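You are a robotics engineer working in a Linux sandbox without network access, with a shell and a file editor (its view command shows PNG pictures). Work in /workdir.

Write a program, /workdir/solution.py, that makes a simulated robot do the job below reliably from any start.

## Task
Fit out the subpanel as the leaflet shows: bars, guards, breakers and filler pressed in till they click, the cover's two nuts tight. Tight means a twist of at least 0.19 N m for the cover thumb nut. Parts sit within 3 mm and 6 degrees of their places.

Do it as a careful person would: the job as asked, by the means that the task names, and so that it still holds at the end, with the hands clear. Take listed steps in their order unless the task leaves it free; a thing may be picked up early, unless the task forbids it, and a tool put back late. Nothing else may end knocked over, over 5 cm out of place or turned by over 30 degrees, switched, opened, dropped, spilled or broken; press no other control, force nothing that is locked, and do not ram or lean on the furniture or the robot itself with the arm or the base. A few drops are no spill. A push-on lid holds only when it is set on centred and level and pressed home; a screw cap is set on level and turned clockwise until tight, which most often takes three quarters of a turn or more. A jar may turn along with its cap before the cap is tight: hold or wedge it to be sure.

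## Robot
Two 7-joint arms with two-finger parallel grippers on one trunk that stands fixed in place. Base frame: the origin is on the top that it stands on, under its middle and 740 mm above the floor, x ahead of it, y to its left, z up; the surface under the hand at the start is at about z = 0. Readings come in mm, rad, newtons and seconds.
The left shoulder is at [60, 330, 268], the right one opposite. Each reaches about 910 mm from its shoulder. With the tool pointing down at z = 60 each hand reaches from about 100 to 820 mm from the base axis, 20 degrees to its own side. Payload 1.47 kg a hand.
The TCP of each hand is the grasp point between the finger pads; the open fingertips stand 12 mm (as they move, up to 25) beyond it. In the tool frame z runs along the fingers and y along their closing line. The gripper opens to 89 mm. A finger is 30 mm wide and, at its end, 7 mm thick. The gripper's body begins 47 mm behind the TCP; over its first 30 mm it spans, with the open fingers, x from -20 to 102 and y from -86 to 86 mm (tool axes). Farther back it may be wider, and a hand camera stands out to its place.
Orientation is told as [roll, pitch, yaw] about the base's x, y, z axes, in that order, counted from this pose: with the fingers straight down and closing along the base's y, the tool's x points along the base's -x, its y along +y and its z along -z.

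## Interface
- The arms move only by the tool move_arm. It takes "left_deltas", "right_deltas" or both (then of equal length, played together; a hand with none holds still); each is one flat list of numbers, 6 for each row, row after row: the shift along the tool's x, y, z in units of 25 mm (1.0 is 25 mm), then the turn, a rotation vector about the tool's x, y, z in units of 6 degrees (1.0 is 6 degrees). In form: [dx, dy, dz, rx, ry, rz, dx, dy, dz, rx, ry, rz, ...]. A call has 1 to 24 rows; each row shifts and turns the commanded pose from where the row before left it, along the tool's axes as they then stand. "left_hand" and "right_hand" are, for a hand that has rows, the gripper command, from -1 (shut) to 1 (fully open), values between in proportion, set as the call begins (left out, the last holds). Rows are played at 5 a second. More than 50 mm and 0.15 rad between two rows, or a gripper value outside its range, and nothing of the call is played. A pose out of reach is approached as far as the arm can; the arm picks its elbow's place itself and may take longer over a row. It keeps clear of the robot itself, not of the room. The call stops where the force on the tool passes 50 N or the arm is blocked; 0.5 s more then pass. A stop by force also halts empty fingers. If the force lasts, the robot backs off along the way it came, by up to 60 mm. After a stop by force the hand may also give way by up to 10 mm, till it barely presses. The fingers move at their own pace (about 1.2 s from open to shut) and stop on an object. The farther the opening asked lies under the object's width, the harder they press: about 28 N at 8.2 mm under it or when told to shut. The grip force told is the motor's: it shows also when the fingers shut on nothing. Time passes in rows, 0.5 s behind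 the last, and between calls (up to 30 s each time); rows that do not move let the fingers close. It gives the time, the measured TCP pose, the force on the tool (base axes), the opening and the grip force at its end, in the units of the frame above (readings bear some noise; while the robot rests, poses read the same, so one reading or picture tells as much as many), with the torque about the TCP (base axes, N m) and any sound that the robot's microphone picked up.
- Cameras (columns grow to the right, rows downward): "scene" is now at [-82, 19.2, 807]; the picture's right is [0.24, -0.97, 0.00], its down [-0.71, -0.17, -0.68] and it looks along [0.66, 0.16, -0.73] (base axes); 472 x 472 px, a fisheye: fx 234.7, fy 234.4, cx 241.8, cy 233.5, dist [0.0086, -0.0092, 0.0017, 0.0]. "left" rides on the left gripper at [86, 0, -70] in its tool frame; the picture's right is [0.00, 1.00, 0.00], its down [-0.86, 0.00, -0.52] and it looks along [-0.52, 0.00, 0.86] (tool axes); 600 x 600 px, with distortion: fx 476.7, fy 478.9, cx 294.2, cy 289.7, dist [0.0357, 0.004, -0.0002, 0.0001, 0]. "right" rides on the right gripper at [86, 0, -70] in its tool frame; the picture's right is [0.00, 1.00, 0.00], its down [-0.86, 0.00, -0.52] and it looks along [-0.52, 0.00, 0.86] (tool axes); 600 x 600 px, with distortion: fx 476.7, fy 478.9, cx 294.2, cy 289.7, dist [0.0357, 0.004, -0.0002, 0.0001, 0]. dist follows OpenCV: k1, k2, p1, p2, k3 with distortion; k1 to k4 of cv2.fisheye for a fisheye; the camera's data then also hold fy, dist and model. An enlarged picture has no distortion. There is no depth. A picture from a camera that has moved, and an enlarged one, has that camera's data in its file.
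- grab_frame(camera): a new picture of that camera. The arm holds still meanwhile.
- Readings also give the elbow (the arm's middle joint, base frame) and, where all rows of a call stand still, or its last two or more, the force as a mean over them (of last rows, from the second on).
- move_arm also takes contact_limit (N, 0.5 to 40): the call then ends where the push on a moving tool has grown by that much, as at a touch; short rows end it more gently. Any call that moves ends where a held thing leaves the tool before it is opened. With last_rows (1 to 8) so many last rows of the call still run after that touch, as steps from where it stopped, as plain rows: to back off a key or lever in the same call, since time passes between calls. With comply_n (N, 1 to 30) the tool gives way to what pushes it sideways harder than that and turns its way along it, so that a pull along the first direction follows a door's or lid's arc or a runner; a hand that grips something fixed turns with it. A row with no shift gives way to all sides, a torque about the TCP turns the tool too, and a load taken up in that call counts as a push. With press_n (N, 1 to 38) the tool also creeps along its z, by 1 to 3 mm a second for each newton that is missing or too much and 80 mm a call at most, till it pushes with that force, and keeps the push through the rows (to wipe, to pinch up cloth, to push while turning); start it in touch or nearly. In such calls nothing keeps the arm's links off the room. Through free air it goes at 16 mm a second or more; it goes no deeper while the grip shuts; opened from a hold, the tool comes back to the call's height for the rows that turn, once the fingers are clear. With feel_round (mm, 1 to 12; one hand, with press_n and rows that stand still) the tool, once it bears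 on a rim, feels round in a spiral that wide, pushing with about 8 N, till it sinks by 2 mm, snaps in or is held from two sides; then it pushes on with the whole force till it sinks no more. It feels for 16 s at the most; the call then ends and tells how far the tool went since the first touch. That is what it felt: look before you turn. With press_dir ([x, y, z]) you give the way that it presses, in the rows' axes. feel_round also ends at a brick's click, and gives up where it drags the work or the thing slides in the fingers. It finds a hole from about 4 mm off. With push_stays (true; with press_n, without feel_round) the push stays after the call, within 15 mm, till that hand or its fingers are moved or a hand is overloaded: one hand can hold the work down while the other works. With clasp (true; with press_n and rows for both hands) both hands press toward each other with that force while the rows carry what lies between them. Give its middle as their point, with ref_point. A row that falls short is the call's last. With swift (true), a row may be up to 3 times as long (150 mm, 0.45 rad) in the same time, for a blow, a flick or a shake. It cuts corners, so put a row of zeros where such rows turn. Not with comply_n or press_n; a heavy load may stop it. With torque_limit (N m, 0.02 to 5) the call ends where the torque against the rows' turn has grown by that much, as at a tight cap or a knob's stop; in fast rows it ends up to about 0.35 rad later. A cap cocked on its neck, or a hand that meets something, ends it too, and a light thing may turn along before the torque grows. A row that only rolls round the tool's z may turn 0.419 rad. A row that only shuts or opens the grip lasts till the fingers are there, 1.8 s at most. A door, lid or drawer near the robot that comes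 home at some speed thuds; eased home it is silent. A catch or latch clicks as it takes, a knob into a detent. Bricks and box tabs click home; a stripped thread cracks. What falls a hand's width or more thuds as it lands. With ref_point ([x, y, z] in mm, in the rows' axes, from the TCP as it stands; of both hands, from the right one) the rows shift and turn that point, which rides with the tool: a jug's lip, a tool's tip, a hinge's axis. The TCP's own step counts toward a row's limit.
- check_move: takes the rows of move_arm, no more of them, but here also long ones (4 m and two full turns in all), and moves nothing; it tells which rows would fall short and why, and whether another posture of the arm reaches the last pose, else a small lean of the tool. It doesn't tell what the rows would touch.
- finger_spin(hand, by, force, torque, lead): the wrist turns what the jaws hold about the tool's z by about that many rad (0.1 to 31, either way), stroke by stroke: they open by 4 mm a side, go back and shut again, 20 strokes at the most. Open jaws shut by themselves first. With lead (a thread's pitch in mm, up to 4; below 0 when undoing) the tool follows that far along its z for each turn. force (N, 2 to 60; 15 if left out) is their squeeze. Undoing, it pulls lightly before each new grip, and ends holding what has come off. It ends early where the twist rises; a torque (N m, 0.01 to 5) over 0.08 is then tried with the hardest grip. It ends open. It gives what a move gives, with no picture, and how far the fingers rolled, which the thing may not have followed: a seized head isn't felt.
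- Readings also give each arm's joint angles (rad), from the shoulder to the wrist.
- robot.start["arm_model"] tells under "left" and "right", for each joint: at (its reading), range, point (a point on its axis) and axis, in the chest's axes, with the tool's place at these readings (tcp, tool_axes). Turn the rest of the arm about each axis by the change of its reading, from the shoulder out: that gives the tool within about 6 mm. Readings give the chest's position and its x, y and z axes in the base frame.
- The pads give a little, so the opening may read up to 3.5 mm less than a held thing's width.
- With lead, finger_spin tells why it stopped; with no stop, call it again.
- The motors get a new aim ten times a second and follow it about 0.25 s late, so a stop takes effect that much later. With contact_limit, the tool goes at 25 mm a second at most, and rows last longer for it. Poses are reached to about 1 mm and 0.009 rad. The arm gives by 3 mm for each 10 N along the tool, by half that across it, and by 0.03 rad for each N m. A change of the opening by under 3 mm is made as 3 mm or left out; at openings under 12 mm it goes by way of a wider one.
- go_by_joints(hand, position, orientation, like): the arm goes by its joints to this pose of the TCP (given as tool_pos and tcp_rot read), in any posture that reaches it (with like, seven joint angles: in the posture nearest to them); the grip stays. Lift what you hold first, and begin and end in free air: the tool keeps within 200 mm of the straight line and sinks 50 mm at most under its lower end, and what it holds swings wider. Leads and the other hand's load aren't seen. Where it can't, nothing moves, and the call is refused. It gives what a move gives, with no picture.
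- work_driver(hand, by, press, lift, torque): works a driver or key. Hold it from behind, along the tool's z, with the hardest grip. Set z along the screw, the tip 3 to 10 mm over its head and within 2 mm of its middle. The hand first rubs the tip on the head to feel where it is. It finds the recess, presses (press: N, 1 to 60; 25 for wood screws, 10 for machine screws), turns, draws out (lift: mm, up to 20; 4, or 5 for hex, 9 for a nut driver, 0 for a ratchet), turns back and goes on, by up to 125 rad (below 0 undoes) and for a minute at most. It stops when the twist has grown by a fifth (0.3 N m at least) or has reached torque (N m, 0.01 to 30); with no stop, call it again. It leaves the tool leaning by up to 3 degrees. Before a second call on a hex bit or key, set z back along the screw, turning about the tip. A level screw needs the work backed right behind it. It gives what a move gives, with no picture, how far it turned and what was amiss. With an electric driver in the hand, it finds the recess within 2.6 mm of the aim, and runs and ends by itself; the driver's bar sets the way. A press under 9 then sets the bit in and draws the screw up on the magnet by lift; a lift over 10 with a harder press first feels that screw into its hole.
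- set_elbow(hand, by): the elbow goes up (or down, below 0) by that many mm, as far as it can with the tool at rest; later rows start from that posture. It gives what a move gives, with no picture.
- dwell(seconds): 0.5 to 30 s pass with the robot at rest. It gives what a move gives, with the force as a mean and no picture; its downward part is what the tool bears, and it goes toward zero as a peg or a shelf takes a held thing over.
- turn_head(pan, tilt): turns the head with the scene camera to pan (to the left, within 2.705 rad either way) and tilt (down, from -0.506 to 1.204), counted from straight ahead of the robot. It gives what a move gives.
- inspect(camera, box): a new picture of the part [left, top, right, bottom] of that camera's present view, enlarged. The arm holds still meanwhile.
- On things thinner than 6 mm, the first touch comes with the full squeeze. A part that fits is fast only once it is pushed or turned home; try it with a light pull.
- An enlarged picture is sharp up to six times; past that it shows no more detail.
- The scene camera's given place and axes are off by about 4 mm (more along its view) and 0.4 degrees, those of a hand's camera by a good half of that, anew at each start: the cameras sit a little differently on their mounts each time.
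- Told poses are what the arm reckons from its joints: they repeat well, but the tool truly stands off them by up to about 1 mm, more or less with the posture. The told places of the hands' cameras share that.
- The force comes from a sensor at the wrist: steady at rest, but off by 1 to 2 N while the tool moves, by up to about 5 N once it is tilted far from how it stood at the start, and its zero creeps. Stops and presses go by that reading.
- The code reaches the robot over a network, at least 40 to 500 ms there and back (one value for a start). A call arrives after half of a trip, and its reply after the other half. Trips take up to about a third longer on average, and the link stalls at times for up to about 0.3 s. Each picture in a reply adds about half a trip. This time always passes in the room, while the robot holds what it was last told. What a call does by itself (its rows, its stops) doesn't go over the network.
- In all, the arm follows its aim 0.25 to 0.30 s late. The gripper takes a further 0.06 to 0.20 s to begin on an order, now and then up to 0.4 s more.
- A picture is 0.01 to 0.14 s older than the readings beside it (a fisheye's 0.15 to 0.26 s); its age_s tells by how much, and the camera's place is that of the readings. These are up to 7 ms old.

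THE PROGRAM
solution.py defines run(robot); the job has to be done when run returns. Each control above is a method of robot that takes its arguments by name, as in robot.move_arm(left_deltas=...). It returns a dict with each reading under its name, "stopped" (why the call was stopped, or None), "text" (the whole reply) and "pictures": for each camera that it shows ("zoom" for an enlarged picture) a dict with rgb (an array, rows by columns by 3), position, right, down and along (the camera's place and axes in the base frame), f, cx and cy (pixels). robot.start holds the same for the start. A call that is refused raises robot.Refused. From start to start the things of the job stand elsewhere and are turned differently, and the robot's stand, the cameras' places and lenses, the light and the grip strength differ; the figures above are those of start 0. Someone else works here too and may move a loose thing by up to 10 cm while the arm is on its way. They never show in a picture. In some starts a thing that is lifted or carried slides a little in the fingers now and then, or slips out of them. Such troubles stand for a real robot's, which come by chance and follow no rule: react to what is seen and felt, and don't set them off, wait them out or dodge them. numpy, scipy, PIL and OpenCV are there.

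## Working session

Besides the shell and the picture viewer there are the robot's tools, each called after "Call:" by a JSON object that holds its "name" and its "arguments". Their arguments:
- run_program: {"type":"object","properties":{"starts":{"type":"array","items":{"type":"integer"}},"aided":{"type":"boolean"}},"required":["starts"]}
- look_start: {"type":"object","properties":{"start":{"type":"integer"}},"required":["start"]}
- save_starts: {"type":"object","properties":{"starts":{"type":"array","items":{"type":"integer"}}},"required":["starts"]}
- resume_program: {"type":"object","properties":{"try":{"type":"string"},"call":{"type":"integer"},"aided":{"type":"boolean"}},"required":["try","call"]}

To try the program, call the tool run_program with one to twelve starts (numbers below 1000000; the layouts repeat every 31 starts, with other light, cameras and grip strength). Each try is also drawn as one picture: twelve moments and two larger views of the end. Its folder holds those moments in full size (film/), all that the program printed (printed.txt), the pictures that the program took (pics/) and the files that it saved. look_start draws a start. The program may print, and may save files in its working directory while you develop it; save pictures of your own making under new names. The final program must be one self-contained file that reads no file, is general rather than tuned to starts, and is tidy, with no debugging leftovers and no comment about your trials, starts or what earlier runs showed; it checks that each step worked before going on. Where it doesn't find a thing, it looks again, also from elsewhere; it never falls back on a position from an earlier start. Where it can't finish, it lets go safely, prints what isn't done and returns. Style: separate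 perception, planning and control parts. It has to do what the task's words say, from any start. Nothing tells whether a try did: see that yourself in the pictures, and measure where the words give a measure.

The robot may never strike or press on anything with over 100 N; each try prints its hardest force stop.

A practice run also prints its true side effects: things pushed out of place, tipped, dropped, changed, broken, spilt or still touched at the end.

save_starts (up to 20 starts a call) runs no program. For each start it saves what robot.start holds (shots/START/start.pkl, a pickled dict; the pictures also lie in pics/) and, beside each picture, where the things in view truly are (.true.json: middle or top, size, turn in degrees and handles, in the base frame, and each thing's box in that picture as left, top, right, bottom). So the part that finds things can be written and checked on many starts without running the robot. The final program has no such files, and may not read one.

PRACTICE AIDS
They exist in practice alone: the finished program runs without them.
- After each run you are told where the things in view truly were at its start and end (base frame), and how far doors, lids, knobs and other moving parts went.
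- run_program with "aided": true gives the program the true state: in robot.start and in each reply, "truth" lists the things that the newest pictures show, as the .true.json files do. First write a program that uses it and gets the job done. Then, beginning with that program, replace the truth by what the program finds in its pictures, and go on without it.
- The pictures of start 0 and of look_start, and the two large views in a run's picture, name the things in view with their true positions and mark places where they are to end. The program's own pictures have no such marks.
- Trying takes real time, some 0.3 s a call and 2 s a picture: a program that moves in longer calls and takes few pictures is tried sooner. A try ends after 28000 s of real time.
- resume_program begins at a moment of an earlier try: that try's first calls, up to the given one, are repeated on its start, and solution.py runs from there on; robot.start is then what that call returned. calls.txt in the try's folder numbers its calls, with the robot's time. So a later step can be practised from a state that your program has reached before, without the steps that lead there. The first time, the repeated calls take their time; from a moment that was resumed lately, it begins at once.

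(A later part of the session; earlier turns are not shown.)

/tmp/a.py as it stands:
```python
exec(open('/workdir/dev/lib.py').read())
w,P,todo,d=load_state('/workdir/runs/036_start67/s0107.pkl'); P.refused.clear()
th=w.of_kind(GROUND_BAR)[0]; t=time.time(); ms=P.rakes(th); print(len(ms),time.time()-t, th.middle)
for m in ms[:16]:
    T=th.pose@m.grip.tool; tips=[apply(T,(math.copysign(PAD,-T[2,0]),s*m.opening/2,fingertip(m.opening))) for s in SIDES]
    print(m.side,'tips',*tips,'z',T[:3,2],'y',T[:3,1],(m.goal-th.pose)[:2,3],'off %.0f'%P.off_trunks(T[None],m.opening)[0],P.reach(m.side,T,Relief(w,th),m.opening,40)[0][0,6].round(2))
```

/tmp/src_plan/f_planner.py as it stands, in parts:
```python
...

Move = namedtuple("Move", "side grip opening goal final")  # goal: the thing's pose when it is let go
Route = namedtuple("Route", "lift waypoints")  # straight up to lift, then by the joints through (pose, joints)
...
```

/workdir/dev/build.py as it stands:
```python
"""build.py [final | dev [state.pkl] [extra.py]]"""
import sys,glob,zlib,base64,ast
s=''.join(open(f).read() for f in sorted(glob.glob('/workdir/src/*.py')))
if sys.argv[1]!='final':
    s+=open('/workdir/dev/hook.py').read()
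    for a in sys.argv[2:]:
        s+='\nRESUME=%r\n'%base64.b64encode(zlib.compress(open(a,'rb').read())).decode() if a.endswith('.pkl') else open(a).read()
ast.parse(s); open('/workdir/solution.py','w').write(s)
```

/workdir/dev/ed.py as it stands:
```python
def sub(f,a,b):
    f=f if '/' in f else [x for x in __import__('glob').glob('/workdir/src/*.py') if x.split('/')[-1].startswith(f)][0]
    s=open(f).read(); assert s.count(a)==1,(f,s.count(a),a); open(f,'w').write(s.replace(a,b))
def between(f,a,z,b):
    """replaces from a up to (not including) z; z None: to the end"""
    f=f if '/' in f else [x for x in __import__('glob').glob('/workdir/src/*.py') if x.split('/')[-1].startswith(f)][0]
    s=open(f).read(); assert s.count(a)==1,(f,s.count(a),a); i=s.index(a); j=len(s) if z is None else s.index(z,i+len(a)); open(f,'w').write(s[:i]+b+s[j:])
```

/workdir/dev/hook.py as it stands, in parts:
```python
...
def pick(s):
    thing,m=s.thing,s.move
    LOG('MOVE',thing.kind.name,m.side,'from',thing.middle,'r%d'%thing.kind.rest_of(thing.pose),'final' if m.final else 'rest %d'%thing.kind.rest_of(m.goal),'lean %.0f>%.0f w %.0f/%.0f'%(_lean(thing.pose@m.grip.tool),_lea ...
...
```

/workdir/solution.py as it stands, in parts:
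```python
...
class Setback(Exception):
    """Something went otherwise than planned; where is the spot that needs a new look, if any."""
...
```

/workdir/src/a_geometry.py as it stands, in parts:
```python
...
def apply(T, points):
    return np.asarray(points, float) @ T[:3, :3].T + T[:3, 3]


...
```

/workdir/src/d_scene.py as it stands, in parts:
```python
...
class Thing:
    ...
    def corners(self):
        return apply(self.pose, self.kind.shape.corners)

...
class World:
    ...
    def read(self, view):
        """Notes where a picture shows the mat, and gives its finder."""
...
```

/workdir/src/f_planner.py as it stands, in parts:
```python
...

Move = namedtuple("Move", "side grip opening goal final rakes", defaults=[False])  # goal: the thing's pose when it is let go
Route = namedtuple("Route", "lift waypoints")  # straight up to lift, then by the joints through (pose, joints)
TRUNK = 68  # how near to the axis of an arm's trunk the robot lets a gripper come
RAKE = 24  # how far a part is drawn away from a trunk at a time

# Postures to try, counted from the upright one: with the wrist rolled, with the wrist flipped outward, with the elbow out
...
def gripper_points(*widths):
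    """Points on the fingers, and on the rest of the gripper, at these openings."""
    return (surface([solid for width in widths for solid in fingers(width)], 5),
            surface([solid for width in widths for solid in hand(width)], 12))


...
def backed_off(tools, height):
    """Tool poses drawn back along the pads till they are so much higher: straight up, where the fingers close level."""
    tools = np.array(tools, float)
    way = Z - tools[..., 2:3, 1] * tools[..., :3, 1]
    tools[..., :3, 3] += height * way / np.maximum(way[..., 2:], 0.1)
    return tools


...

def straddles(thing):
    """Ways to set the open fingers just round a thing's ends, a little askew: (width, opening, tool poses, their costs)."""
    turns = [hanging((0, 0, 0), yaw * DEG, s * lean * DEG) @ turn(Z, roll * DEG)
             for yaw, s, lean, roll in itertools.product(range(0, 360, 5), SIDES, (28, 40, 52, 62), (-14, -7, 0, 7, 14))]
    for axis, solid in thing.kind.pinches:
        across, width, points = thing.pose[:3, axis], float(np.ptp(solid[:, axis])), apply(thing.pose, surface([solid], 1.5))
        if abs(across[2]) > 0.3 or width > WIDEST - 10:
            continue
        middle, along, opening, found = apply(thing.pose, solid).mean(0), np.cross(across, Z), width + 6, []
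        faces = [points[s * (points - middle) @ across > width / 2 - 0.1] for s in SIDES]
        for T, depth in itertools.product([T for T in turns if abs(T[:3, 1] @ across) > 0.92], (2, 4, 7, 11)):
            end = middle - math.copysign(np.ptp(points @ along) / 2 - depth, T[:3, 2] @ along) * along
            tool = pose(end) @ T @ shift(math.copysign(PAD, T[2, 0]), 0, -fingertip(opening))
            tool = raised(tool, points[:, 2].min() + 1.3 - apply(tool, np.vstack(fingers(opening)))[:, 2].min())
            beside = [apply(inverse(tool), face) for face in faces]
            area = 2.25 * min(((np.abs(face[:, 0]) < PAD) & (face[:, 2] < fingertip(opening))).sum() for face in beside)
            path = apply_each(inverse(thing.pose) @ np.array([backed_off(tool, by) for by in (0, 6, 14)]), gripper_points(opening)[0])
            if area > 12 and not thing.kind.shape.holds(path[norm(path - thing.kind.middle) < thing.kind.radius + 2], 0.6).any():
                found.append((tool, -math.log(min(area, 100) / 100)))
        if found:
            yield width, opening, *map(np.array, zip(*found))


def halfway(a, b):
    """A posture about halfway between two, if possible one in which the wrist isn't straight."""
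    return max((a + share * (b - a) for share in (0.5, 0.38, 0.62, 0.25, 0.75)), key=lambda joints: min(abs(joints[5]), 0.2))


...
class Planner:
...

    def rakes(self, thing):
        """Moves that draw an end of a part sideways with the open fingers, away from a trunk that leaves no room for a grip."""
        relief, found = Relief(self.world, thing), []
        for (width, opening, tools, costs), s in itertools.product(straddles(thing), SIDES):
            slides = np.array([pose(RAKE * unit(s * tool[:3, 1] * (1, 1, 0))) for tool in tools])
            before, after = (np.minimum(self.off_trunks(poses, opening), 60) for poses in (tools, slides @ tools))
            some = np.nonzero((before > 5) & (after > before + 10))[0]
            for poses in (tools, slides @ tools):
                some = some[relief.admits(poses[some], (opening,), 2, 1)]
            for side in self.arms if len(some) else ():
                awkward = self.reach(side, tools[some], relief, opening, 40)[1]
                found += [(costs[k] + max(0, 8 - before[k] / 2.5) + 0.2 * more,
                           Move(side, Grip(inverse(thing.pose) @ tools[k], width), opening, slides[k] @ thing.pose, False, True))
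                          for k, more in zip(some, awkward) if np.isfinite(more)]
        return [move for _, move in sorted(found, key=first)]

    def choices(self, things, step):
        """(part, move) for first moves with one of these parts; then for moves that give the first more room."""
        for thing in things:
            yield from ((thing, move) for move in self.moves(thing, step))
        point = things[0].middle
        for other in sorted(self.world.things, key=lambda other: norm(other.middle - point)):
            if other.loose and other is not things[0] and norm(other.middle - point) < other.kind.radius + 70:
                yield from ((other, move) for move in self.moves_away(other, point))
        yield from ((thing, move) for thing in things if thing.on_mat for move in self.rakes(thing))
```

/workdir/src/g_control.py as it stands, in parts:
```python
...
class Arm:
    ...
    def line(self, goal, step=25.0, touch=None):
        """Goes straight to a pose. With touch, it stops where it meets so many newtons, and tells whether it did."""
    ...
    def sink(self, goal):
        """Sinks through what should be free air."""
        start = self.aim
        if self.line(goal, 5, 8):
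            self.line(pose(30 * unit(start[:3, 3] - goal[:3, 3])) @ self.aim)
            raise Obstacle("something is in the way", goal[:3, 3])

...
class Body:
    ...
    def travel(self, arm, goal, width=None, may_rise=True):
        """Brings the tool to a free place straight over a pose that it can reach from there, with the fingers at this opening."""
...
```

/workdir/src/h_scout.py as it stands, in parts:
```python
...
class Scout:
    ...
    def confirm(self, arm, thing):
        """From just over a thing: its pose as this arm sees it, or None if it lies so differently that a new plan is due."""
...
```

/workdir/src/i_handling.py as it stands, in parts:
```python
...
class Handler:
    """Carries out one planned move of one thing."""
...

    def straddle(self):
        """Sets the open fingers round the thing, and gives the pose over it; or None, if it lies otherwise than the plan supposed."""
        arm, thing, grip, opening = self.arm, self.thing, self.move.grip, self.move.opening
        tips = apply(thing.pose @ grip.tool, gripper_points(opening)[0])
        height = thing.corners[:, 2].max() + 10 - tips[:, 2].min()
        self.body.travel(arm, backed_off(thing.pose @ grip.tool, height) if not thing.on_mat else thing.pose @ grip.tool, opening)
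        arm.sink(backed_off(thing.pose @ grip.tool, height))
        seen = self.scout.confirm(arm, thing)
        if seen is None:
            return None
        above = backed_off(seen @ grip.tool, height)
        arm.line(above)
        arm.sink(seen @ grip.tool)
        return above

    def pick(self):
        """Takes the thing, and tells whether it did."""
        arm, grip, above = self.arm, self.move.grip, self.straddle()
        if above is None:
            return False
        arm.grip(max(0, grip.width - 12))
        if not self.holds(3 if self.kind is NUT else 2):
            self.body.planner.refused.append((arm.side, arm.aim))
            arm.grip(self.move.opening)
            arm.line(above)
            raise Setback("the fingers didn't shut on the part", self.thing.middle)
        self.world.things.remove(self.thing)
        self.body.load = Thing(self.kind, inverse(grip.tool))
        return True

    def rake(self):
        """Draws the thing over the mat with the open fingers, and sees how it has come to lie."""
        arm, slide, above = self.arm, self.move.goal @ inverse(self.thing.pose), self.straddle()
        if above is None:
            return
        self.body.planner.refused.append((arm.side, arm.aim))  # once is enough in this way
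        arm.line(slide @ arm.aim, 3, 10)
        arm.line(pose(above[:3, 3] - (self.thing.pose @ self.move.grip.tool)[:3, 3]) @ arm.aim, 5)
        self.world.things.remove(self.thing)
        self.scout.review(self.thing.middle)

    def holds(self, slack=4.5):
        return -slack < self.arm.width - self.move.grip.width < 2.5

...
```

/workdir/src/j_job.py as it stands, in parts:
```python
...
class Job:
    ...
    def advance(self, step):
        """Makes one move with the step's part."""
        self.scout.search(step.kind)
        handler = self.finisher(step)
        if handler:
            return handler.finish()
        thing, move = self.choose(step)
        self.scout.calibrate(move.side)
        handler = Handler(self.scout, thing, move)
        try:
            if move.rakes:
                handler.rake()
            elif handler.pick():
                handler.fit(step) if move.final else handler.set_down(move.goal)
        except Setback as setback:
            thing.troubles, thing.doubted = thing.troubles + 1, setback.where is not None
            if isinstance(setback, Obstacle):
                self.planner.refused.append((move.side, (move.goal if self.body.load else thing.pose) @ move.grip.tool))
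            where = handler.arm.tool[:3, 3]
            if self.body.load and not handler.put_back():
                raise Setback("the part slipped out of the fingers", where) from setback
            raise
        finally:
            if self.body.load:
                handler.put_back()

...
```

```bash
cd /workdir; export OMP_NUM_THREADS=1 OPENBLAS_NUM_THREADS=1; cat dev/exp16.py; sed -n 80,140p dev/hook.py | cut -c1-240; python3 - <<'E'
exec(open('dev/ed.py').read())
sub('f_pl','(28, 40, 52, 62), (-14, -7, 0, 7, 14))','(28, 40, 52, 62, 70), (-14, -7, 0, 7, 14))')
sub('f_pl','@ across) > 0.92], (2, 4, 7, 11))','@ across) > 0.85], (1, 2, 4, 7, 11))')
sub('f_pl','if area > 12 and','if area > 6 and')
E
python3 dev/build.py dev runs/036_start67/s0107.pkl dev/exp16.py; sed -i 's/ms\[:16\]/sorted(ms,key=lambda m:-P.off_trunks((th.pose@m.grip.tool)[None],m.opening)[0])[:24]/' /tmp/a.py; python3 /tmp/a.py
```

```text
def work(s):
    _G['failed']=[]
    s.planner.refused.clear()
    s.do(s.todo[0]); s.todo.pop(0)
Job.work=work
LIMIT=1e9; _G["t1"]=None
_w=Job.work
def work(s):
    global LIMIT; LIMIT=time.time()-_G['t0']+620; _w(s)
Job.work=work
def _rv(r,s,point): LOG(' reviewed',point,[(t.kind.name,t.kind.rest_of(t.pose),t.middle) for t in s.world.things if t.loose and norm(t.middle-point)<200],[(o['name'],o['centre'],o['tilt']) for o in _G['truth'] if norm(np.array(o['centre'])-
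wrapf('review',_rv,Scout)
def _loc(r,s,arm,kind,seat): LOG(' off seat',kind.name,'%.1f'%r,'sup %.2f'%_G['near'].support); draw_match('seat',_G['near'])
wrapf('off_seat',_loc,Scout)
_fin=Handler.finish
def finish(s): LOG('FINISH',s.kind.name); return _fin(s)
Handler.finish=finish
def _cf(r,s,arm,thing):
    if r is None: LOG(' REPLAN',thing.kind.name)
wrapf('confirm',_cf,Scout)
def _lean(T): return math.degrees(math.atan2(T[2,0],-T[2,2]))
_pick=Handler.pick
def pick(s):
    thing,m=s.thing,s.move
    LOG('MOVE',thing.kind.name,m.side,'from',thing.middle,'r%d'%thing.kind.rest_of(thing.pose),'final' if m.final else 'rest %d'%thing.kind.rest_of(m.goal),'lean %.0f>%.0f w %.0f/%.0f'%(_lean(thing.pose@m.grip.tool),_lean(m.goal@m.grip.tool
Handler.pick=pick
_touch=Arm.touch
def touch(s,goal,step,force):
    r=_touch(s,goal,step,force); LOG(' TOUCH',r,(s.tool-goal)[:3,3],s.clicked); return r
Arm.touch=touch
wrapf('shortfall',lambda r,s:r and LOG(' SHORT',r),Handler)
_arr=Arm._check_arrival
def arr(s,goal,*a):
    e=s.tool[:3,3]-goal[:3,3]; _G.setdefault('E',[]).append((_G['n'],*e,*rotvec(pose(rotation=s.tool[:3,:3]@goal[:3,:3].T))/DEG))
    if norm(e)>2: LOG('  MISS',e,'F',s.force,s.text[:300].replace('\n',' | ') if norm(e)>6 else '')
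    return _arr(s,goal,*a)
Arm._check_arrival=arr
def _route(r,s,side,tool,joints,goal,width,load=None,*a):
    if r and load:
        qs=[s.arms[side].solve(r.lift,joints,14,False)[0][0]]+[q for _,q in r.waypoints]; P=s.arms[side].forward(np.vstack([np.linspace(a,b,8) for a,b in zip(qs,qs[1:])]))[0]
        LOG(' CARRY',load.kind.name,'low %.0f'%apply_each(P,apply(load.pose,load.kind.shape.corners))[...,2].min(1).max(),'len %.0f'%norm(np.diff(P[:,:3,3],axis=0)).sum(),'direct %.0f'%norm((goal-tool)[:2,3]),len(r.waypoints))
wrapf('route',_route,Planner)
KINDS={k.name:k for k in PARTS+[BOX,COVER,LEAFLET,COLUMN,MAST]}
def state(job,robot):
    w=job.world
    return dict(things=[(t.kind.name,t.pose,t.loose,t in w.fitted) for t in w.things],maps=[np.packbits(m) for m in(w.clear,w.strange,w.table)],mats=w.mats,todo=len(job.todo),refused=job.planner.refused,
        arms={k:(a.mount,a.calibrated,a.aim) for k,a in job.body.arms.items()},start={k:v for k,v in robot.start.items() if k in('arm_model','chest position')},n=_G['n'])
def restore(job,d):
    w=job.world; w.things[:]=[Thing(KINDS[n],T,l) for n,T,l,_ in d['things']]; w.fitted=[t for t,e in zip(w.things,d['things']) if e[3]]; w.box=[t for t in w.things if t.kind is BOX][0]
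    w.clear,w.strange,w.table=[np.unpackbits(m).reshape(w.clear.shape)>0 for m in d['maps']]; w.inland=widen(w.table,-8)>0; w.mats=d['mats']; job.todo=job.todo[len(job.todo)-d['todo']:]; job.planner.refused=d['refused']
    if hasattr(job,'body'):
        for k,a in job.body.arms.items(): a.mount,a.calibrated,aim=d['arms'][k]; a.aim=aim if norm(aim[:3,3]-a.tool[:3,3])<3 else a.tool
_adv=Job.advance
def advance(s,step,*a):
    LOG('STEP',step.name); pickle.dump(state(s,_G['robot']),open(f"s{_G['n']:04d}.pkl",'wb')); return _adv(s,step,*a)
Job.advance=advance
RESUME=None
import traceback
class TimeUp(BaseException): pass
def work(s):
    _G['failed']=[]
    while s.todo and len(_G['failed'])<2:
        try: s.do(s.todo[0])
        except Exception as e:
            print('FAILED',s.todo[0].name,repr(e)[:200]); LOG(traceback.format_exc()); _G['failed'].append(s.todo[0].name)
            if s.body.load: return
        s.todo.pop(0)
Job.work=work
LIMIT=11500
def run(robot):
    d=RESUME and pickle.loads(zlib.decompress(base64.b64decode(RESUME)))
85 4.192958354949951 [146.89 345.06   6.5 ]
left tips [156.75 375.49   2.8 ] [135.48 378.6    7.49] z [-0.23 -0.85 -0.47] y [-0.97  0.14  0.21] [23.75 -3.47] off 15 -2.84
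left tips [156.75 376.83   2.05] [135.33 381.27   4.42] z [-0.23 -0.85 -0.47] y [-0.97  0.2   0.11] [23.5  -4.87] off 15 -2.97
left tips [156.78 379.36   2.8 ] [135.3  378.73   7.49] z [-0.08 -0.88 -0.47] y [-0.98 -0.03  0.21] [23.99  0.7 ] off 14 -2.84
left tips [156.67 381.3    2.8 ] [135.33 378.8    7.49] z [-0.   -0.88 -0.47] y [-0.97 -0.11  0.21] [23.84  2.79] off 14 -2.84
left tips [156.84 376.43   2.8 ] [135.39 377.67   7.49] z [-0.15 -0.87 -0.47] y [-0.98  0.06  0.21] [23.96 -1.39] off 14 -2.84
left tips [156.52 382.22   2.8 ] [135.48 377.87   7.49] z [ 0.08 -0.88 -0.47] y [-0.96 -0.2   0.21] [23.5   4.86] off 14 -2.84
left tips [156.71 380.3    2.8 ] [135.37 377.8    7.49] z [-0.   -0.88 -0.47] y [-0.97 -0.11  0.21] [23.84  2.79] off 14 -2.84
left tips [156.82 374.83   2.05] [135.41 379.27   4.42] z [-0.23 -0.85 -0.47] y [-0.97  0.2   0.11] [23.5  -4.87] off 13 -2.97
left tips [156.9  377.77   2.05] [135.18 380.32   4.42] z [-0.15 -0.87 -0.47] y [-0.99  0.12  0.11] [23.84 -2.8 ] off 13 -2.97
left tips [156.56 381.22   2.8 ] [135.52 376.87   7.49] z [ 0.08 -0.88 -0.47] y [-0.96 -0.2   0.21] [23.5   4.86] off 13 -2.84
left tips [156.86 377.36   2.8 ] [135.37 376.73   7.49] z [-0.08 -0.88 -0.47] y [-0.98 -0.03  0.21] [23.99  0.7 ] off 13 -2.84
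left tips [156.3  383.13   2.8 ] [135.71 376.96   7.49] z [ 0.15 -0.87 -0.47] y [-0.94 -0.28  0.21] [22.99  6.89] off 13 -2.84
left tips [156.93 379.72   2.05] [135.07 380.37   4.42] z [-0.08 -0.88 -0.47] y [-0.99  0.03  0.11] [23.99 -0.71] off 13 -2.96
left tips [156.79 378.3    2.8 ] [135.44 375.8    7.49] z [-0.   -0.88 -0.47] y [-0.97 -0.11  0.21] [23.84  2.79] off 13 -2.84
left tips [156.33 382.13   2.8 ] [135.74 375.96   7.49] z [ 0.15 -0.87 -0.47] y [-0.94 -0.28  0.21] [22.99  6.89] off 12 -2.84
left tips [156.96 373.43   2.8 ] [135.5  374.67   7.49] z [-0.15 -0.87 -0.47] y [-0.98  0.06  0.21] [23.96 -1.39] off 12 -2.84
left tips [156.97 378.72   2.05] [135.11 379.37   4.42] z [-0.08 -0.88 -0.47] y [-0.99  0.03  0.11] [23.99 -0.71] off 12 -2.96
left tips [156.64 379.22   2.8 ] [135.59 374.87   7.49] z [ 0.08 -0.88 -0.47] y [-0.96 -0.2   0.21] [23.5   4.86] off 12 -2.84
left tips [156.98 375.77   2.05] [135.25 378.33   4.42] z [-0.15 -0.87 -0.47] y [-0.99  0.12  0.11] [23.84 -2.8 ] off 12 -2.97
left tips [156.92 380.68   2.05] [135.08 379.42   4.42] z [-0.   -0.88 -0.47] y [-0.99 -0.06  0.11] [23.96  1.38] off 12 -2.96
left tips [156.77 377.87   2.63] [135.31 380.23   6.83] z [-0.2  -0.76 -0.62] y [-0.98  0.11  0.19] [23.86 -2.62] off 12 -2.82
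left tips [156.97 374.37   2.8 ] [135.49 373.74   7.49] z [-0.08 -0.88 -0.47] y [-0.98 -0.03  0.21] [23.99  0.7 ] off 12 -2.84
left tips [156.78 380.75   2.63] [135.23 379.35   6.83] z [-0.07 -0.79 -0.62] y [-0.98 -0.06  0.19] [23.95  1.56] off 12 -2.81
left tips [156.96 379.68   2.05] [135.12 378.42   4.42] z [-0.   -0.88 -0.47] y [-0.99 -0.06  0.11] [23.96  1.38] off 11 -2.96
```

```bash
cd /workdir; export OMP_NUM_THREADS=1 OPENBLAS_NUM_THREADS=1; cp -r src src_bak10_rake; python3 - <<'E'
import re
def edit(path,f):
    s=open(path).read(); t=f(s); assert s!=t,path; open(path,'w').write(t)
def cut(s,a,z):
    i=s.index(a); j=s.index(z,i); return s[:i]+s[j:]
def pl(s):
    s=s.replace('Move = namedtuple("Move", "side grip opening goal final rakes", defaults=[False])','Move = namedtuple("Move", "side grip opening goal final")')
    s=s.replace('RAKE = 24  # how far a part is drawn away from a trunk at a time\n','')
    s=cut(s,'def straddles(thing):','def halfway(')
    s=cut(s,'    def rakes(self, thing):','    def choices(')
    s=s.replace('        yield from ((thing, move) for thing in things if thing.on_mat for move in self.rakes(thing))\n','')
    return s
edit('src/f_planner.py',pl)
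def jb(s):
    return s.replace('''            if move.rakes:
                handler.rake()
            elif handler.pick():''','''            if handler.pick():''')
edit('src/j_job.py',jb)
def hd(s):
    s=cut(s,'    def rake(self):','    def holds(')
    i=s.index('    def straddle(self):'); j=s.index('        arm.grip(max(0, grip.width - 12))\n        if not self.holds(3')
    return s[:i]+'''    def pick(self):
        """Takes the thing, and tells whether it did: it doesn't where the thing lies otherwise than the plan supposed."""
        arm, thing, grip, opening = self.arm, self.thing, self.move.grip, self.move.opening
        tips = apply(thing.pose @ grip.tool, gripper_points(opening)[0])
        height = thing.corners[:, 2].max() + 10 - tips[:, 2].min()
        self.body.travel(arm, backed_off(thing.pose @ grip.tool, height) if not thing.on_mat else thing.pose @ grip.tool, opening)
        arm.sink(backed_off(thing.pose @ grip.tool, height))
        seen = self.scout.confirm(arm, thing)
        if seen is None:
            return False
        above = backed_off(seen @ grip.tool, height)
        arm.line(above)
        arm.sink(seen @ grip.tool)
'''+s[j:]
edit('src/i_handling.py',hd)
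E
diff -r src src_bak9 | cut -c1-200; grep -n -i "rake" dev/hook.py dev/mock.py src/*
```

```text
diff -r src/b_models.py src_bak9/b_models.py
211c211
< def from_above(width, tip, places, yaws=(0, math.pi), leans=(0,)):
---
> def from_above(width, tip, places, yaws=(0, math.pi)):
213,214c213
<     return [Grip(hanging((x, y, tip + PAD * abs(math.sin(lean))), yaw, lean) @ shift(z=-fingertip(width)), width)
<             for (x, y), yaw, lean in itertools.product(places, yaws, leans)]
---
>     return [Grip(hanging((x, y, tip + fingertip(width)), yaw), width) for x, y in places for yaw in yaws]
224c223
<     steps += [Step(COVER.name, COVER, shift(z=RIM), from_above(12, 6.5, [(0, -44)], leans=(0, -12 * DEG, 12 * DEG)))]
---
>     steps += [Step(COVER.name, COVER, shift(z=RIM), from_above(12, 6.5, [(0, -44)]))]
diff -r src/f_planner.py src_bak9/f_planner.py
277c277
<         ok &= (room > min(0, *room[:5]) - 1) & (np.abs(np.diff(postures, axis=0, prepend=postures[:1])).max(1) < 0.25)
---
>         ok &= (room > min(0, room[0]) - 1) & (np.abs(np.diff(postures, axis=0, prepend=postures[:1])).max(1) < 0.25)
349c349
<                     cost += set_cost[number] + 0.08 * norm(after[number] - posture) + norm(grip.tool[:2, 3]) / 40 + 3 * abs(grip.tool[2, 0])
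---
>                     cost += set_cost[number] + 0.08 * norm(after[number] - posture) + norm(grip.tool[:2, 3]) / 40
476c476
<         """(part, move) for first moves with one of these parts; then for moves that give the first more room."""
---
>         """(part, move) for first moves with one of these parts; then for moves that clear the room round the first."""
diff -r src/g_control.py src_bak9/g_control.py
178,188d177
<     def beyond(self, arm, tools, opening):
<         """Those of these poses that the robot has no posture for. It judges by the fingers as they stand, so these are set first."""
<         tools = [tool for tool in tools if not arm.can_take(tool)]
<         if tools and arm.width > opening + 4:
<             points = apply(arm.aim, gripper_points(opening, round(arm.width))[0])
<             with contextlib.suppress(Setback):
<                 arm.rise(max(0, 8 - Relief(self.planner.world).over(points, 14).min()))
<                 arm.grip(opening)
<             tools = [tool for tool in tools if not arm.can_take(tool)]
<         return tools
< 
202,203c191
<         width = arm.width if width is None else width
<         route = self.planner.route(arm.side, arm.aim, arm.joints, goal, width, self.load, may_rise)
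---
>         route = self.planner.route(arm.side, arm.aim, arm.joints, goal, width or arm.width, self.load, may_rise)
214c202
<             if abs(width - arm.width) > 3:
---
>             if width and abs(width - arm.width) > 3:
diff -r src/i_handling.py src_bak9/i_handling.py
20c20
<         """Takes the thing, and tells whether it did: it doesn't where the thing lies otherwise than the plan supposed."""
---
>         """Takes the thing; or leaves it and says no, if it lies otherwise than the plan supposed."""
34,35c34
<             self.body.planner.refused.append((arm.side, arm.aim))
<             arm.grip(self.move.opening)
---
>             arm.grip(opening)
37,38c36,38
<             raise Setback("the fingers didn't shut on the part", self.thing.middle)
<         self.world.things.remove(self.thing)
---
>             self.body.planner.refused.append((arm.side, seen @ grip.tool))
>             raise Setback("the fingers didn't shut on the part", thing.middle)
>         self.world.things.remove(thing)
diff -r src/j_job.py src_bak9/j_job.py
123,124c123,124
<             tools = [T @ move.grip.tool for T in (thing.pose, aloft(move.goal, move.grip))]
<             beyond = self.body.beyond(self.body.use(move.side), tools, move.opening)
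---
>             arm = self.body.use(move.side)
>             beyond = [T @ move.grip.tool for T in (thing.pose, aloft(move.goal, move.grip)) if not arm.can_take(T @ move.grip.tool)]
dev/hook.py:156:_drag=Handler.rake
dev/hook.py:159:Handler.rake=drag
```

```bash
cd /workdir; export OMP_NUM_THREADS=1 OPENBLAS_NUM_THREADS=1; sed -n 140,175p dev/hook.py | cut -c1-220; echo ------; cut -c1-200 dev/mock.py | head -120
```

```text
    d=RESUME and pickle.loads(zlib.decompress(base64.b64decode(RESUME)))
    robot=_G['robot']=Spy(robot)
    if d: robot.start={**robot.start,**d['start']}; _G['n']=d['n']
    job=_G['job']=Job(robot)
    try:
        if d: restore(job,d)
        else: job.prepare(); LOG('FOUND',Counter(t.kind.name for t in job.world.things if t.loose))
        job.work()
    except Setback as e: print('Stopped:',e)
    except TimeUp: print('TIME UP')
    finally:
        if job.world.box: pickle.dump(state(job,robot),open('end.pkl','wb'))
        global LIMIT; LIMIT+=200
        try: job.leave()
        except TimeUp: pass
        np.save('E.npy',np.array(_G.get('E',[]))); LOG('END',{k:(v[0],round(v[1]/v[0],1)) for k,v in _G.get('T',{}).items()},'cpu %.0f'%time.process_time(),'rss',__import__('resource').getrusage(0).ru_maxrss//1024); _pri
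_drag=Handler.rake
def drag(s):
    LOG('DRAG',s.kind.name,s.move.side,s.thing.middle,(s.move.goal-s.thing.pose)[:3,3],(s.thing.pose@s.move.grip.tool)[:3,2]); return _drag(s)
Handler.rake=drag
------
"""mock.py layout [seed] [slip=p] [slide=p] [move=p] [skip=n] [fresh]: the job's logic against a crude stand-in for the robot"""
import sys,os; sys.path.insert(0,'/workdir/dev')
exec(open('/workdir/dev/lib.py').read())
args=dict(a.split('=') if '=' in a else (a,1) for a in sys.argv[2:]); L=sys.argv[1]
rng=np.random.default_rng(int(args.get('seed',0)))
TW,TP,_,D=load_state(f'/workdir/states/L{L}.pkl' if L.isdigit() else L)
START=pickle.load(open(f'/workdir/shots/{L if L.isdigit() else 3}/start.pkl','rb'))
out=f'/tmp/mock{os.path.basename(L)}_{args.get("seed",0)}'; os.system(f'rm -rf {out}; mkdir -p {out}'); os.chdir(out)
exec(open('/workdir/dev/hook.py').read())
if 'pics' not in args: draw_match=keep=lambda *a,**k:None
if 'extra' in args: exec(open(args['extra']).read())
UN=np.linalg.inv(TINTS)
def rgb_of(p): return np.exp((MAT+(np.array(PAINTS[p][0]) if p else 0))@UN)-8
@functools.cache
def polys(shape):
    out=[]
    for n,s in enumerate(shape.solids):
        for f in Shape._faces(s):
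            out.append((n,f,s[np.abs(s@f[:3]+f[3])<1e-3]))
    return out
LIGHT=unit(np.array([0.35,0.55,0.75]))
def render(cam,f,c,items):
    N=900; k=1.5; f=f*k; c=(np.array(c)+.5)*k-.5
    u,v=np.meshgrid((np.arange(N,dtype='f4')-c[0])/f,(np.arange(N,dtype='f4')-c[1])/f); R=cam[:3,:3].astype('f4')
    dz=np.minimum(R[2,0]*u+R[2,1]*v+R[2,2],-1e-3); zb=-cam[2,3]/dz
    x=cam[0,3]+zb*(R[0,0]*u+R[0,1]*v+R[0,2]); y=cam[1,3]+zb*(R[1,0]*u+R[1,1]*v+R[1,2])
    lo,hi=CELLS[TW.table].min(0)+10,CELLS[TW.table].max(0)-10
    im=np.where(((x>lo[0])&(x<hi[0])&(y>lo[1])&(y<hi[1]))[...,None],rgb_of(None),np.array([120,100,90])).astype('f4'); zb=zb+0.3
    for shape,paints,T in items:
        M=inverse(cam)@T
        for n,fa,pts in polys(shape):
            nn=M[:3,:3]@fa[:3]; p=apply(M,pts); d=nn@p[0]
            if d>=0 or p[:,2].min()<15: continue
            px=p[:,:2]/p[:,2:]*f+c; a=np.clip(np.floor(px.min(0)).astype(int),0,N); b=np.clip(np.ceil(px.max(0)).astype(int)+1,0,N)
            if (b<=a).any(): continue
            m=np.zeros((b[1]-a[1],b[0]-a[0]),'u1'); fill(m,px-a); sl=(slice(a[1],b[1]),slice(a[0],b[0]))
            z=d/np.minimum(nn[0]*u[sl]+nn[1]*v[sl]+nn[2],-1e-4); m=(m>0)&(z<zb[sl]); zb[sl][m]=z[m]
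            sh=0.78+0.3*(T[:3,:3]@fa[:3])@LIGHT+0.006*(pts[:,2].mean()%23-11)
            if shape in (GROUND_BAR.shape,NEUTRAL_BAR.shape) and n: sh*=0.6
            im[sl][m]=rgb_of(paints[n])*sh
    im=cv2.resize(im,(600,600),interpolation=cv2.INTER_AREA)
    return np.clip(im+rng.normal(0,1,im.shape),0,255).astype('u1')
class Mock:
    class Refused(Exception): pass
    def __init__(s):
        s.start=dict(START); s.start.update(D['start']); s.things=[Thing(t.kind,t.pose.copy(),t.loose) for t in TW.things]; s.box=TW.box.pose; s.steps=leaflet_steps(); s.clock=0
        s.a={}
        for side in ('left','right'):
            K=TP.arms[side]; T=tool_pose(START[side+'_tool_pos'],START[side+'_tcp_rot']); q=K.solve(T,np.array(START[side+'_joint angles']),20,False)[0][0]
            s.a[side]=dict(aim=T,tool=T,q=q,w=89.,F=0.,held=None,rel=None,K=K)
        s.turned=0; s.heard=None; s.hits=set(); s.events=Counter()
    def reply(s,stopped=None,**more):
        r=dict(stopped=stopped,text='',clock=s.clock,heard=s.heard,**more); s.heard=None; s.clock+=0.9
        for side,a in s.a.items(): r.update({side+'_tool_pos':a['tool'][:3,3].round(1).tolist(),side+'_tcp_rot':tool_angles(a['tool']),side+'_joint angles':a['q'].tolist(),side+'_width':round(a['w'],1
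        return r
    def seat_of(s,th,T):
        for st in s.steps:
            if st.kind is th.kind:
                S=s.box@st.seat
                for tw in th.kind.twins:
                    if norm((S@tw-T)[:2,3])<3 and norm(rotvec(inverse(S@tw)@T))<(0.14 if th.kind is NUT else 0.06): return S@tw
    def under(s,pts,but):
        """how deep these points are in something"""
        deep=max(0,-pts[:,2].min()); what='table'
        for t in s.things:
            if t is but or norm(t.middle[:2]-pts[:,:2]).min()>t.kind.radius: continue
            q=apply(inverse(t.pose),pts); q=q[((q>t.kind.shape.low)&(q<t.kind.shape.high)).all(1)]; q=q[t.kind.shape.holds(q,-0.4)] if len(q) else q
            if len(q):
                up=t.pose[2,:3]; d=next((d for d in np.arange(0.25,30,0.5) if not t.kind.shape.holds(q+d*up,-0.4).any()),30)
                if d>deep: deep,what=d,t
        return deep,what
    def contact(s,a,T):
        th=a['held']
        if th and not th.loose: return max(0,th.pose[2,3]-(T@a['rel'])[2,3]),None
        if th and (S:=s.seat_of(th,P:=T@a['rel'])) is not None and (d:=S[2,3]+(0 if th.kind is COVER or not th.loose else 6 if th.kind is NUT else 1.5)-P[2,3])>0: return d,(th,S)
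        deep,what=s.under(apply(T,np.vstack(gripper_points(round(a['w']+0.5)))),th)
        for t in s.things if a['w']<3 else ():
            if t.kind in PARTS and norm((t.middle-T[:3,3])[:2])<8 and (S:=s.seat_of(t,t.pose)) is not None: return max(0,t.pose[2,3]+t.kind.shape.high[2]+fingertip(0)-T[2,3]),(t,S)
        if deep>0.5: return deep,'gripper on '+(what if isinstance(what,str) else what.kind.name)
        if th:
            P=T@a['rel']; S=s.seat_of(th,P)
            if S is not None: return 0,None
            deep,what=s.under(apply(P,skin(th.kind)),th)
            return deep,None if what=='table' else 'load on '+what.kind.name
        return 0,None
    def drop(s,a,tumble):
        th=a['held']; a['held']=None; k=th.kind; S=s.seat_of(th,th.pose)
        if not th.loose: return
        if S is not None and th.pose[2,3]-S[2,3]<26: th.pose=raised(S,0 if k is COVER else 6 if k is NUT else 1.5); s.turned=0; return
        low=apply(th.pose,k.shape.corners)[:,2].min(); m=th.middle
        if low>6 and not tumble: SAY('MOCK let go high',k.name,low)
        if tumble and low>15 and k is not COVER: T=flat(*(m[:2]+rng.normal(0,20,2)),rng.uniform(0,7))@k.rests[rng.integers(min(3,len(k.rests)))]
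        else:
            R=max(((r@inverse(tw)) for r in k.rests for tw in k.twins),key=lambda r:r[2,:3]@th.pose[2,:3]); M=th.pose@inverse(R); T=flat(*m[:2],heading(M[:,0]))@R
        for _ in range(200):
            if s.under(apply(raised(T,0.1),skin(k)),th)[0]<0.3 and s.under(apply(raised(T,3),skin(k)),th)[0]<0.3 and (np.abs(apply(inverse(s.box),apply(T,k.shape.corners))[:,:2])>(165,125)).any(1).all
            if not tumble: SAY('MOCK set down on something',k.name); break
            T=shift(*rng.normal(0,12,2))@T
        th.pose=T
    def hand(s,a,w):
        if a['held']:
            if w>a['w']+1: s.drop(a,False); a['w']=w
            return
        for t in s.things if w<a['w'] else ():
            if t.kind in PARTS+[COVER]:
                p=apply(inverse(a['tool'])@t.pose,fine(t.kind)); p=p[(np.abs(p[:,0])<PAD)&(p[:,2]<fingertip(min(89,np.ptp(p[:,1]),a['w']))-0.6)&(p[:,2]>-20)&(np.abs(p[:,1])<a['w']/2)]
                if len(p)>3 and np.ptp(p[:,1])>w:
                    p=apply(inverse(a['tool'])@t.pose,fine(t.kind))
                    for width in np.arange(a['w'],w,-0.5):
                        q=p[(np.abs(p[:,0])<PAD)&(p[:,2]<fingertip(width))&(p[:,2]>-20)&(np.abs(p[:,1])<a['w']/2)]
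                        if len(q) and np.ptp(q[:,1])>=width:
                            a['held']=t; a['w']=width-0.3; a['rel']=shift(y=-(q[:,1].max()+q[:,1].min())/2)@inverse(a['tool'])@t.pose; t.pose=a['tool']@a['rel']
                            a['slip']=rng.uniform(30,500) if rng.random()<float(args.get('slip',0)) else 1e9; a['slide']=rng.uniform(30,300) if rng.random()<float(args.get('slide',0)) else 1e9
                            return
        a['w']=w
    def go(s,a,T,limit):
        """one small step; gives why it stopped"""
        way=norm(T[:3,3]-a['aim'][:3,3]); a['aim']=T; out=np.append(unit(T[:2,3]-a['K'].base),0)*0
        deep,what=s.contact(a,T); a['F']=deep/GIVE; a['tool']=pose((out+Z)*deep)@T
        if isinstance(what,tuple) and what[0].kind not in (COVER,NUT) and a['F']>24 and what[0].loose:
```

```bash
cd /workdir; export OMP_NUM_THREADS=1 OPENBLAS_NUM_THREADS=1; python3 - <<'E'
s=open('dev/hook.py').read(); s=s[:s.index('_drag=Handler.rake')]; open('dev/hook.py','w').write(s)
s=open('src/i_handling.py').read()
a='''            self.body.planner.refused.append((arm.side, arm.aim))
            arm.grip(self.move.opening)
            arm.line(above)
            raise Setback("the fingers didn't shut on the part", self.thing.middle)
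        self.world.things.remove(self.thing)
'''
b='''            arm.grip(opening)
            arm.line(above)
            self.body.planner.refused.append((arm.side, seen @ grip.tool))
            raise Setback("the fingers didn't shut on the part", thing.middle)
        self.world.things.remove(thing)
'''
assert a in s; open('src/i_handling.py','w').write(s.replace(a,b))
E
python3 dev/build.py final; python3 -m pyflakes solution.py 2>&1 | head; cp solution.py /tmp/final_C.py; python3 dev/build.py dev; python3 -c "import ast;ast.parse(open('solution.py').read())"; (timeout 200 python3 -u dev/mock.py 21 seed=1 2>&1 | tail -5); tail -5 /tmp/mock21_1/log.txt | cut -c1-200; df -h /workdir | tail -1
```

```text
python3.13: No module named pyflakes
left 0 failed [] calls 739 clock 1558.6787616113297 real 143
MOCK END 21 loose: [] cpu 144
[731 1542s 142]    move_arm l {} p [ 329.1 -234.   102.5] F [ 0.  0. 22.] M [0 0 0] w 31.7  
[732 1543s 142]    move_arm l {} p [ 329.1 -234.   101. ] F [ 0.   0.  28.3] M [0 0 0] w 31.7 {'heard': 'snap'} 
[734 1547s 142]    move_arm l {'left_hand': -0.15} p [ 329.1 -234.   101. ] F [0. 0. 0.] M [0 0 0] w 38.0  
[739 1559s 143] END {'go_by_joints': (104, 0.0), 'check_move': (110, 0.0), 'move_arm': (388, 0.0), 'inspect': (61, 0.1), 'finger_spin': (6, 0.0)} cpu 144 rss 548
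[739 1559s 143] PRINT MOCK END 21 loose: [] cpu 144
/dev/vda        252G  9.1G   73G  12% /
```

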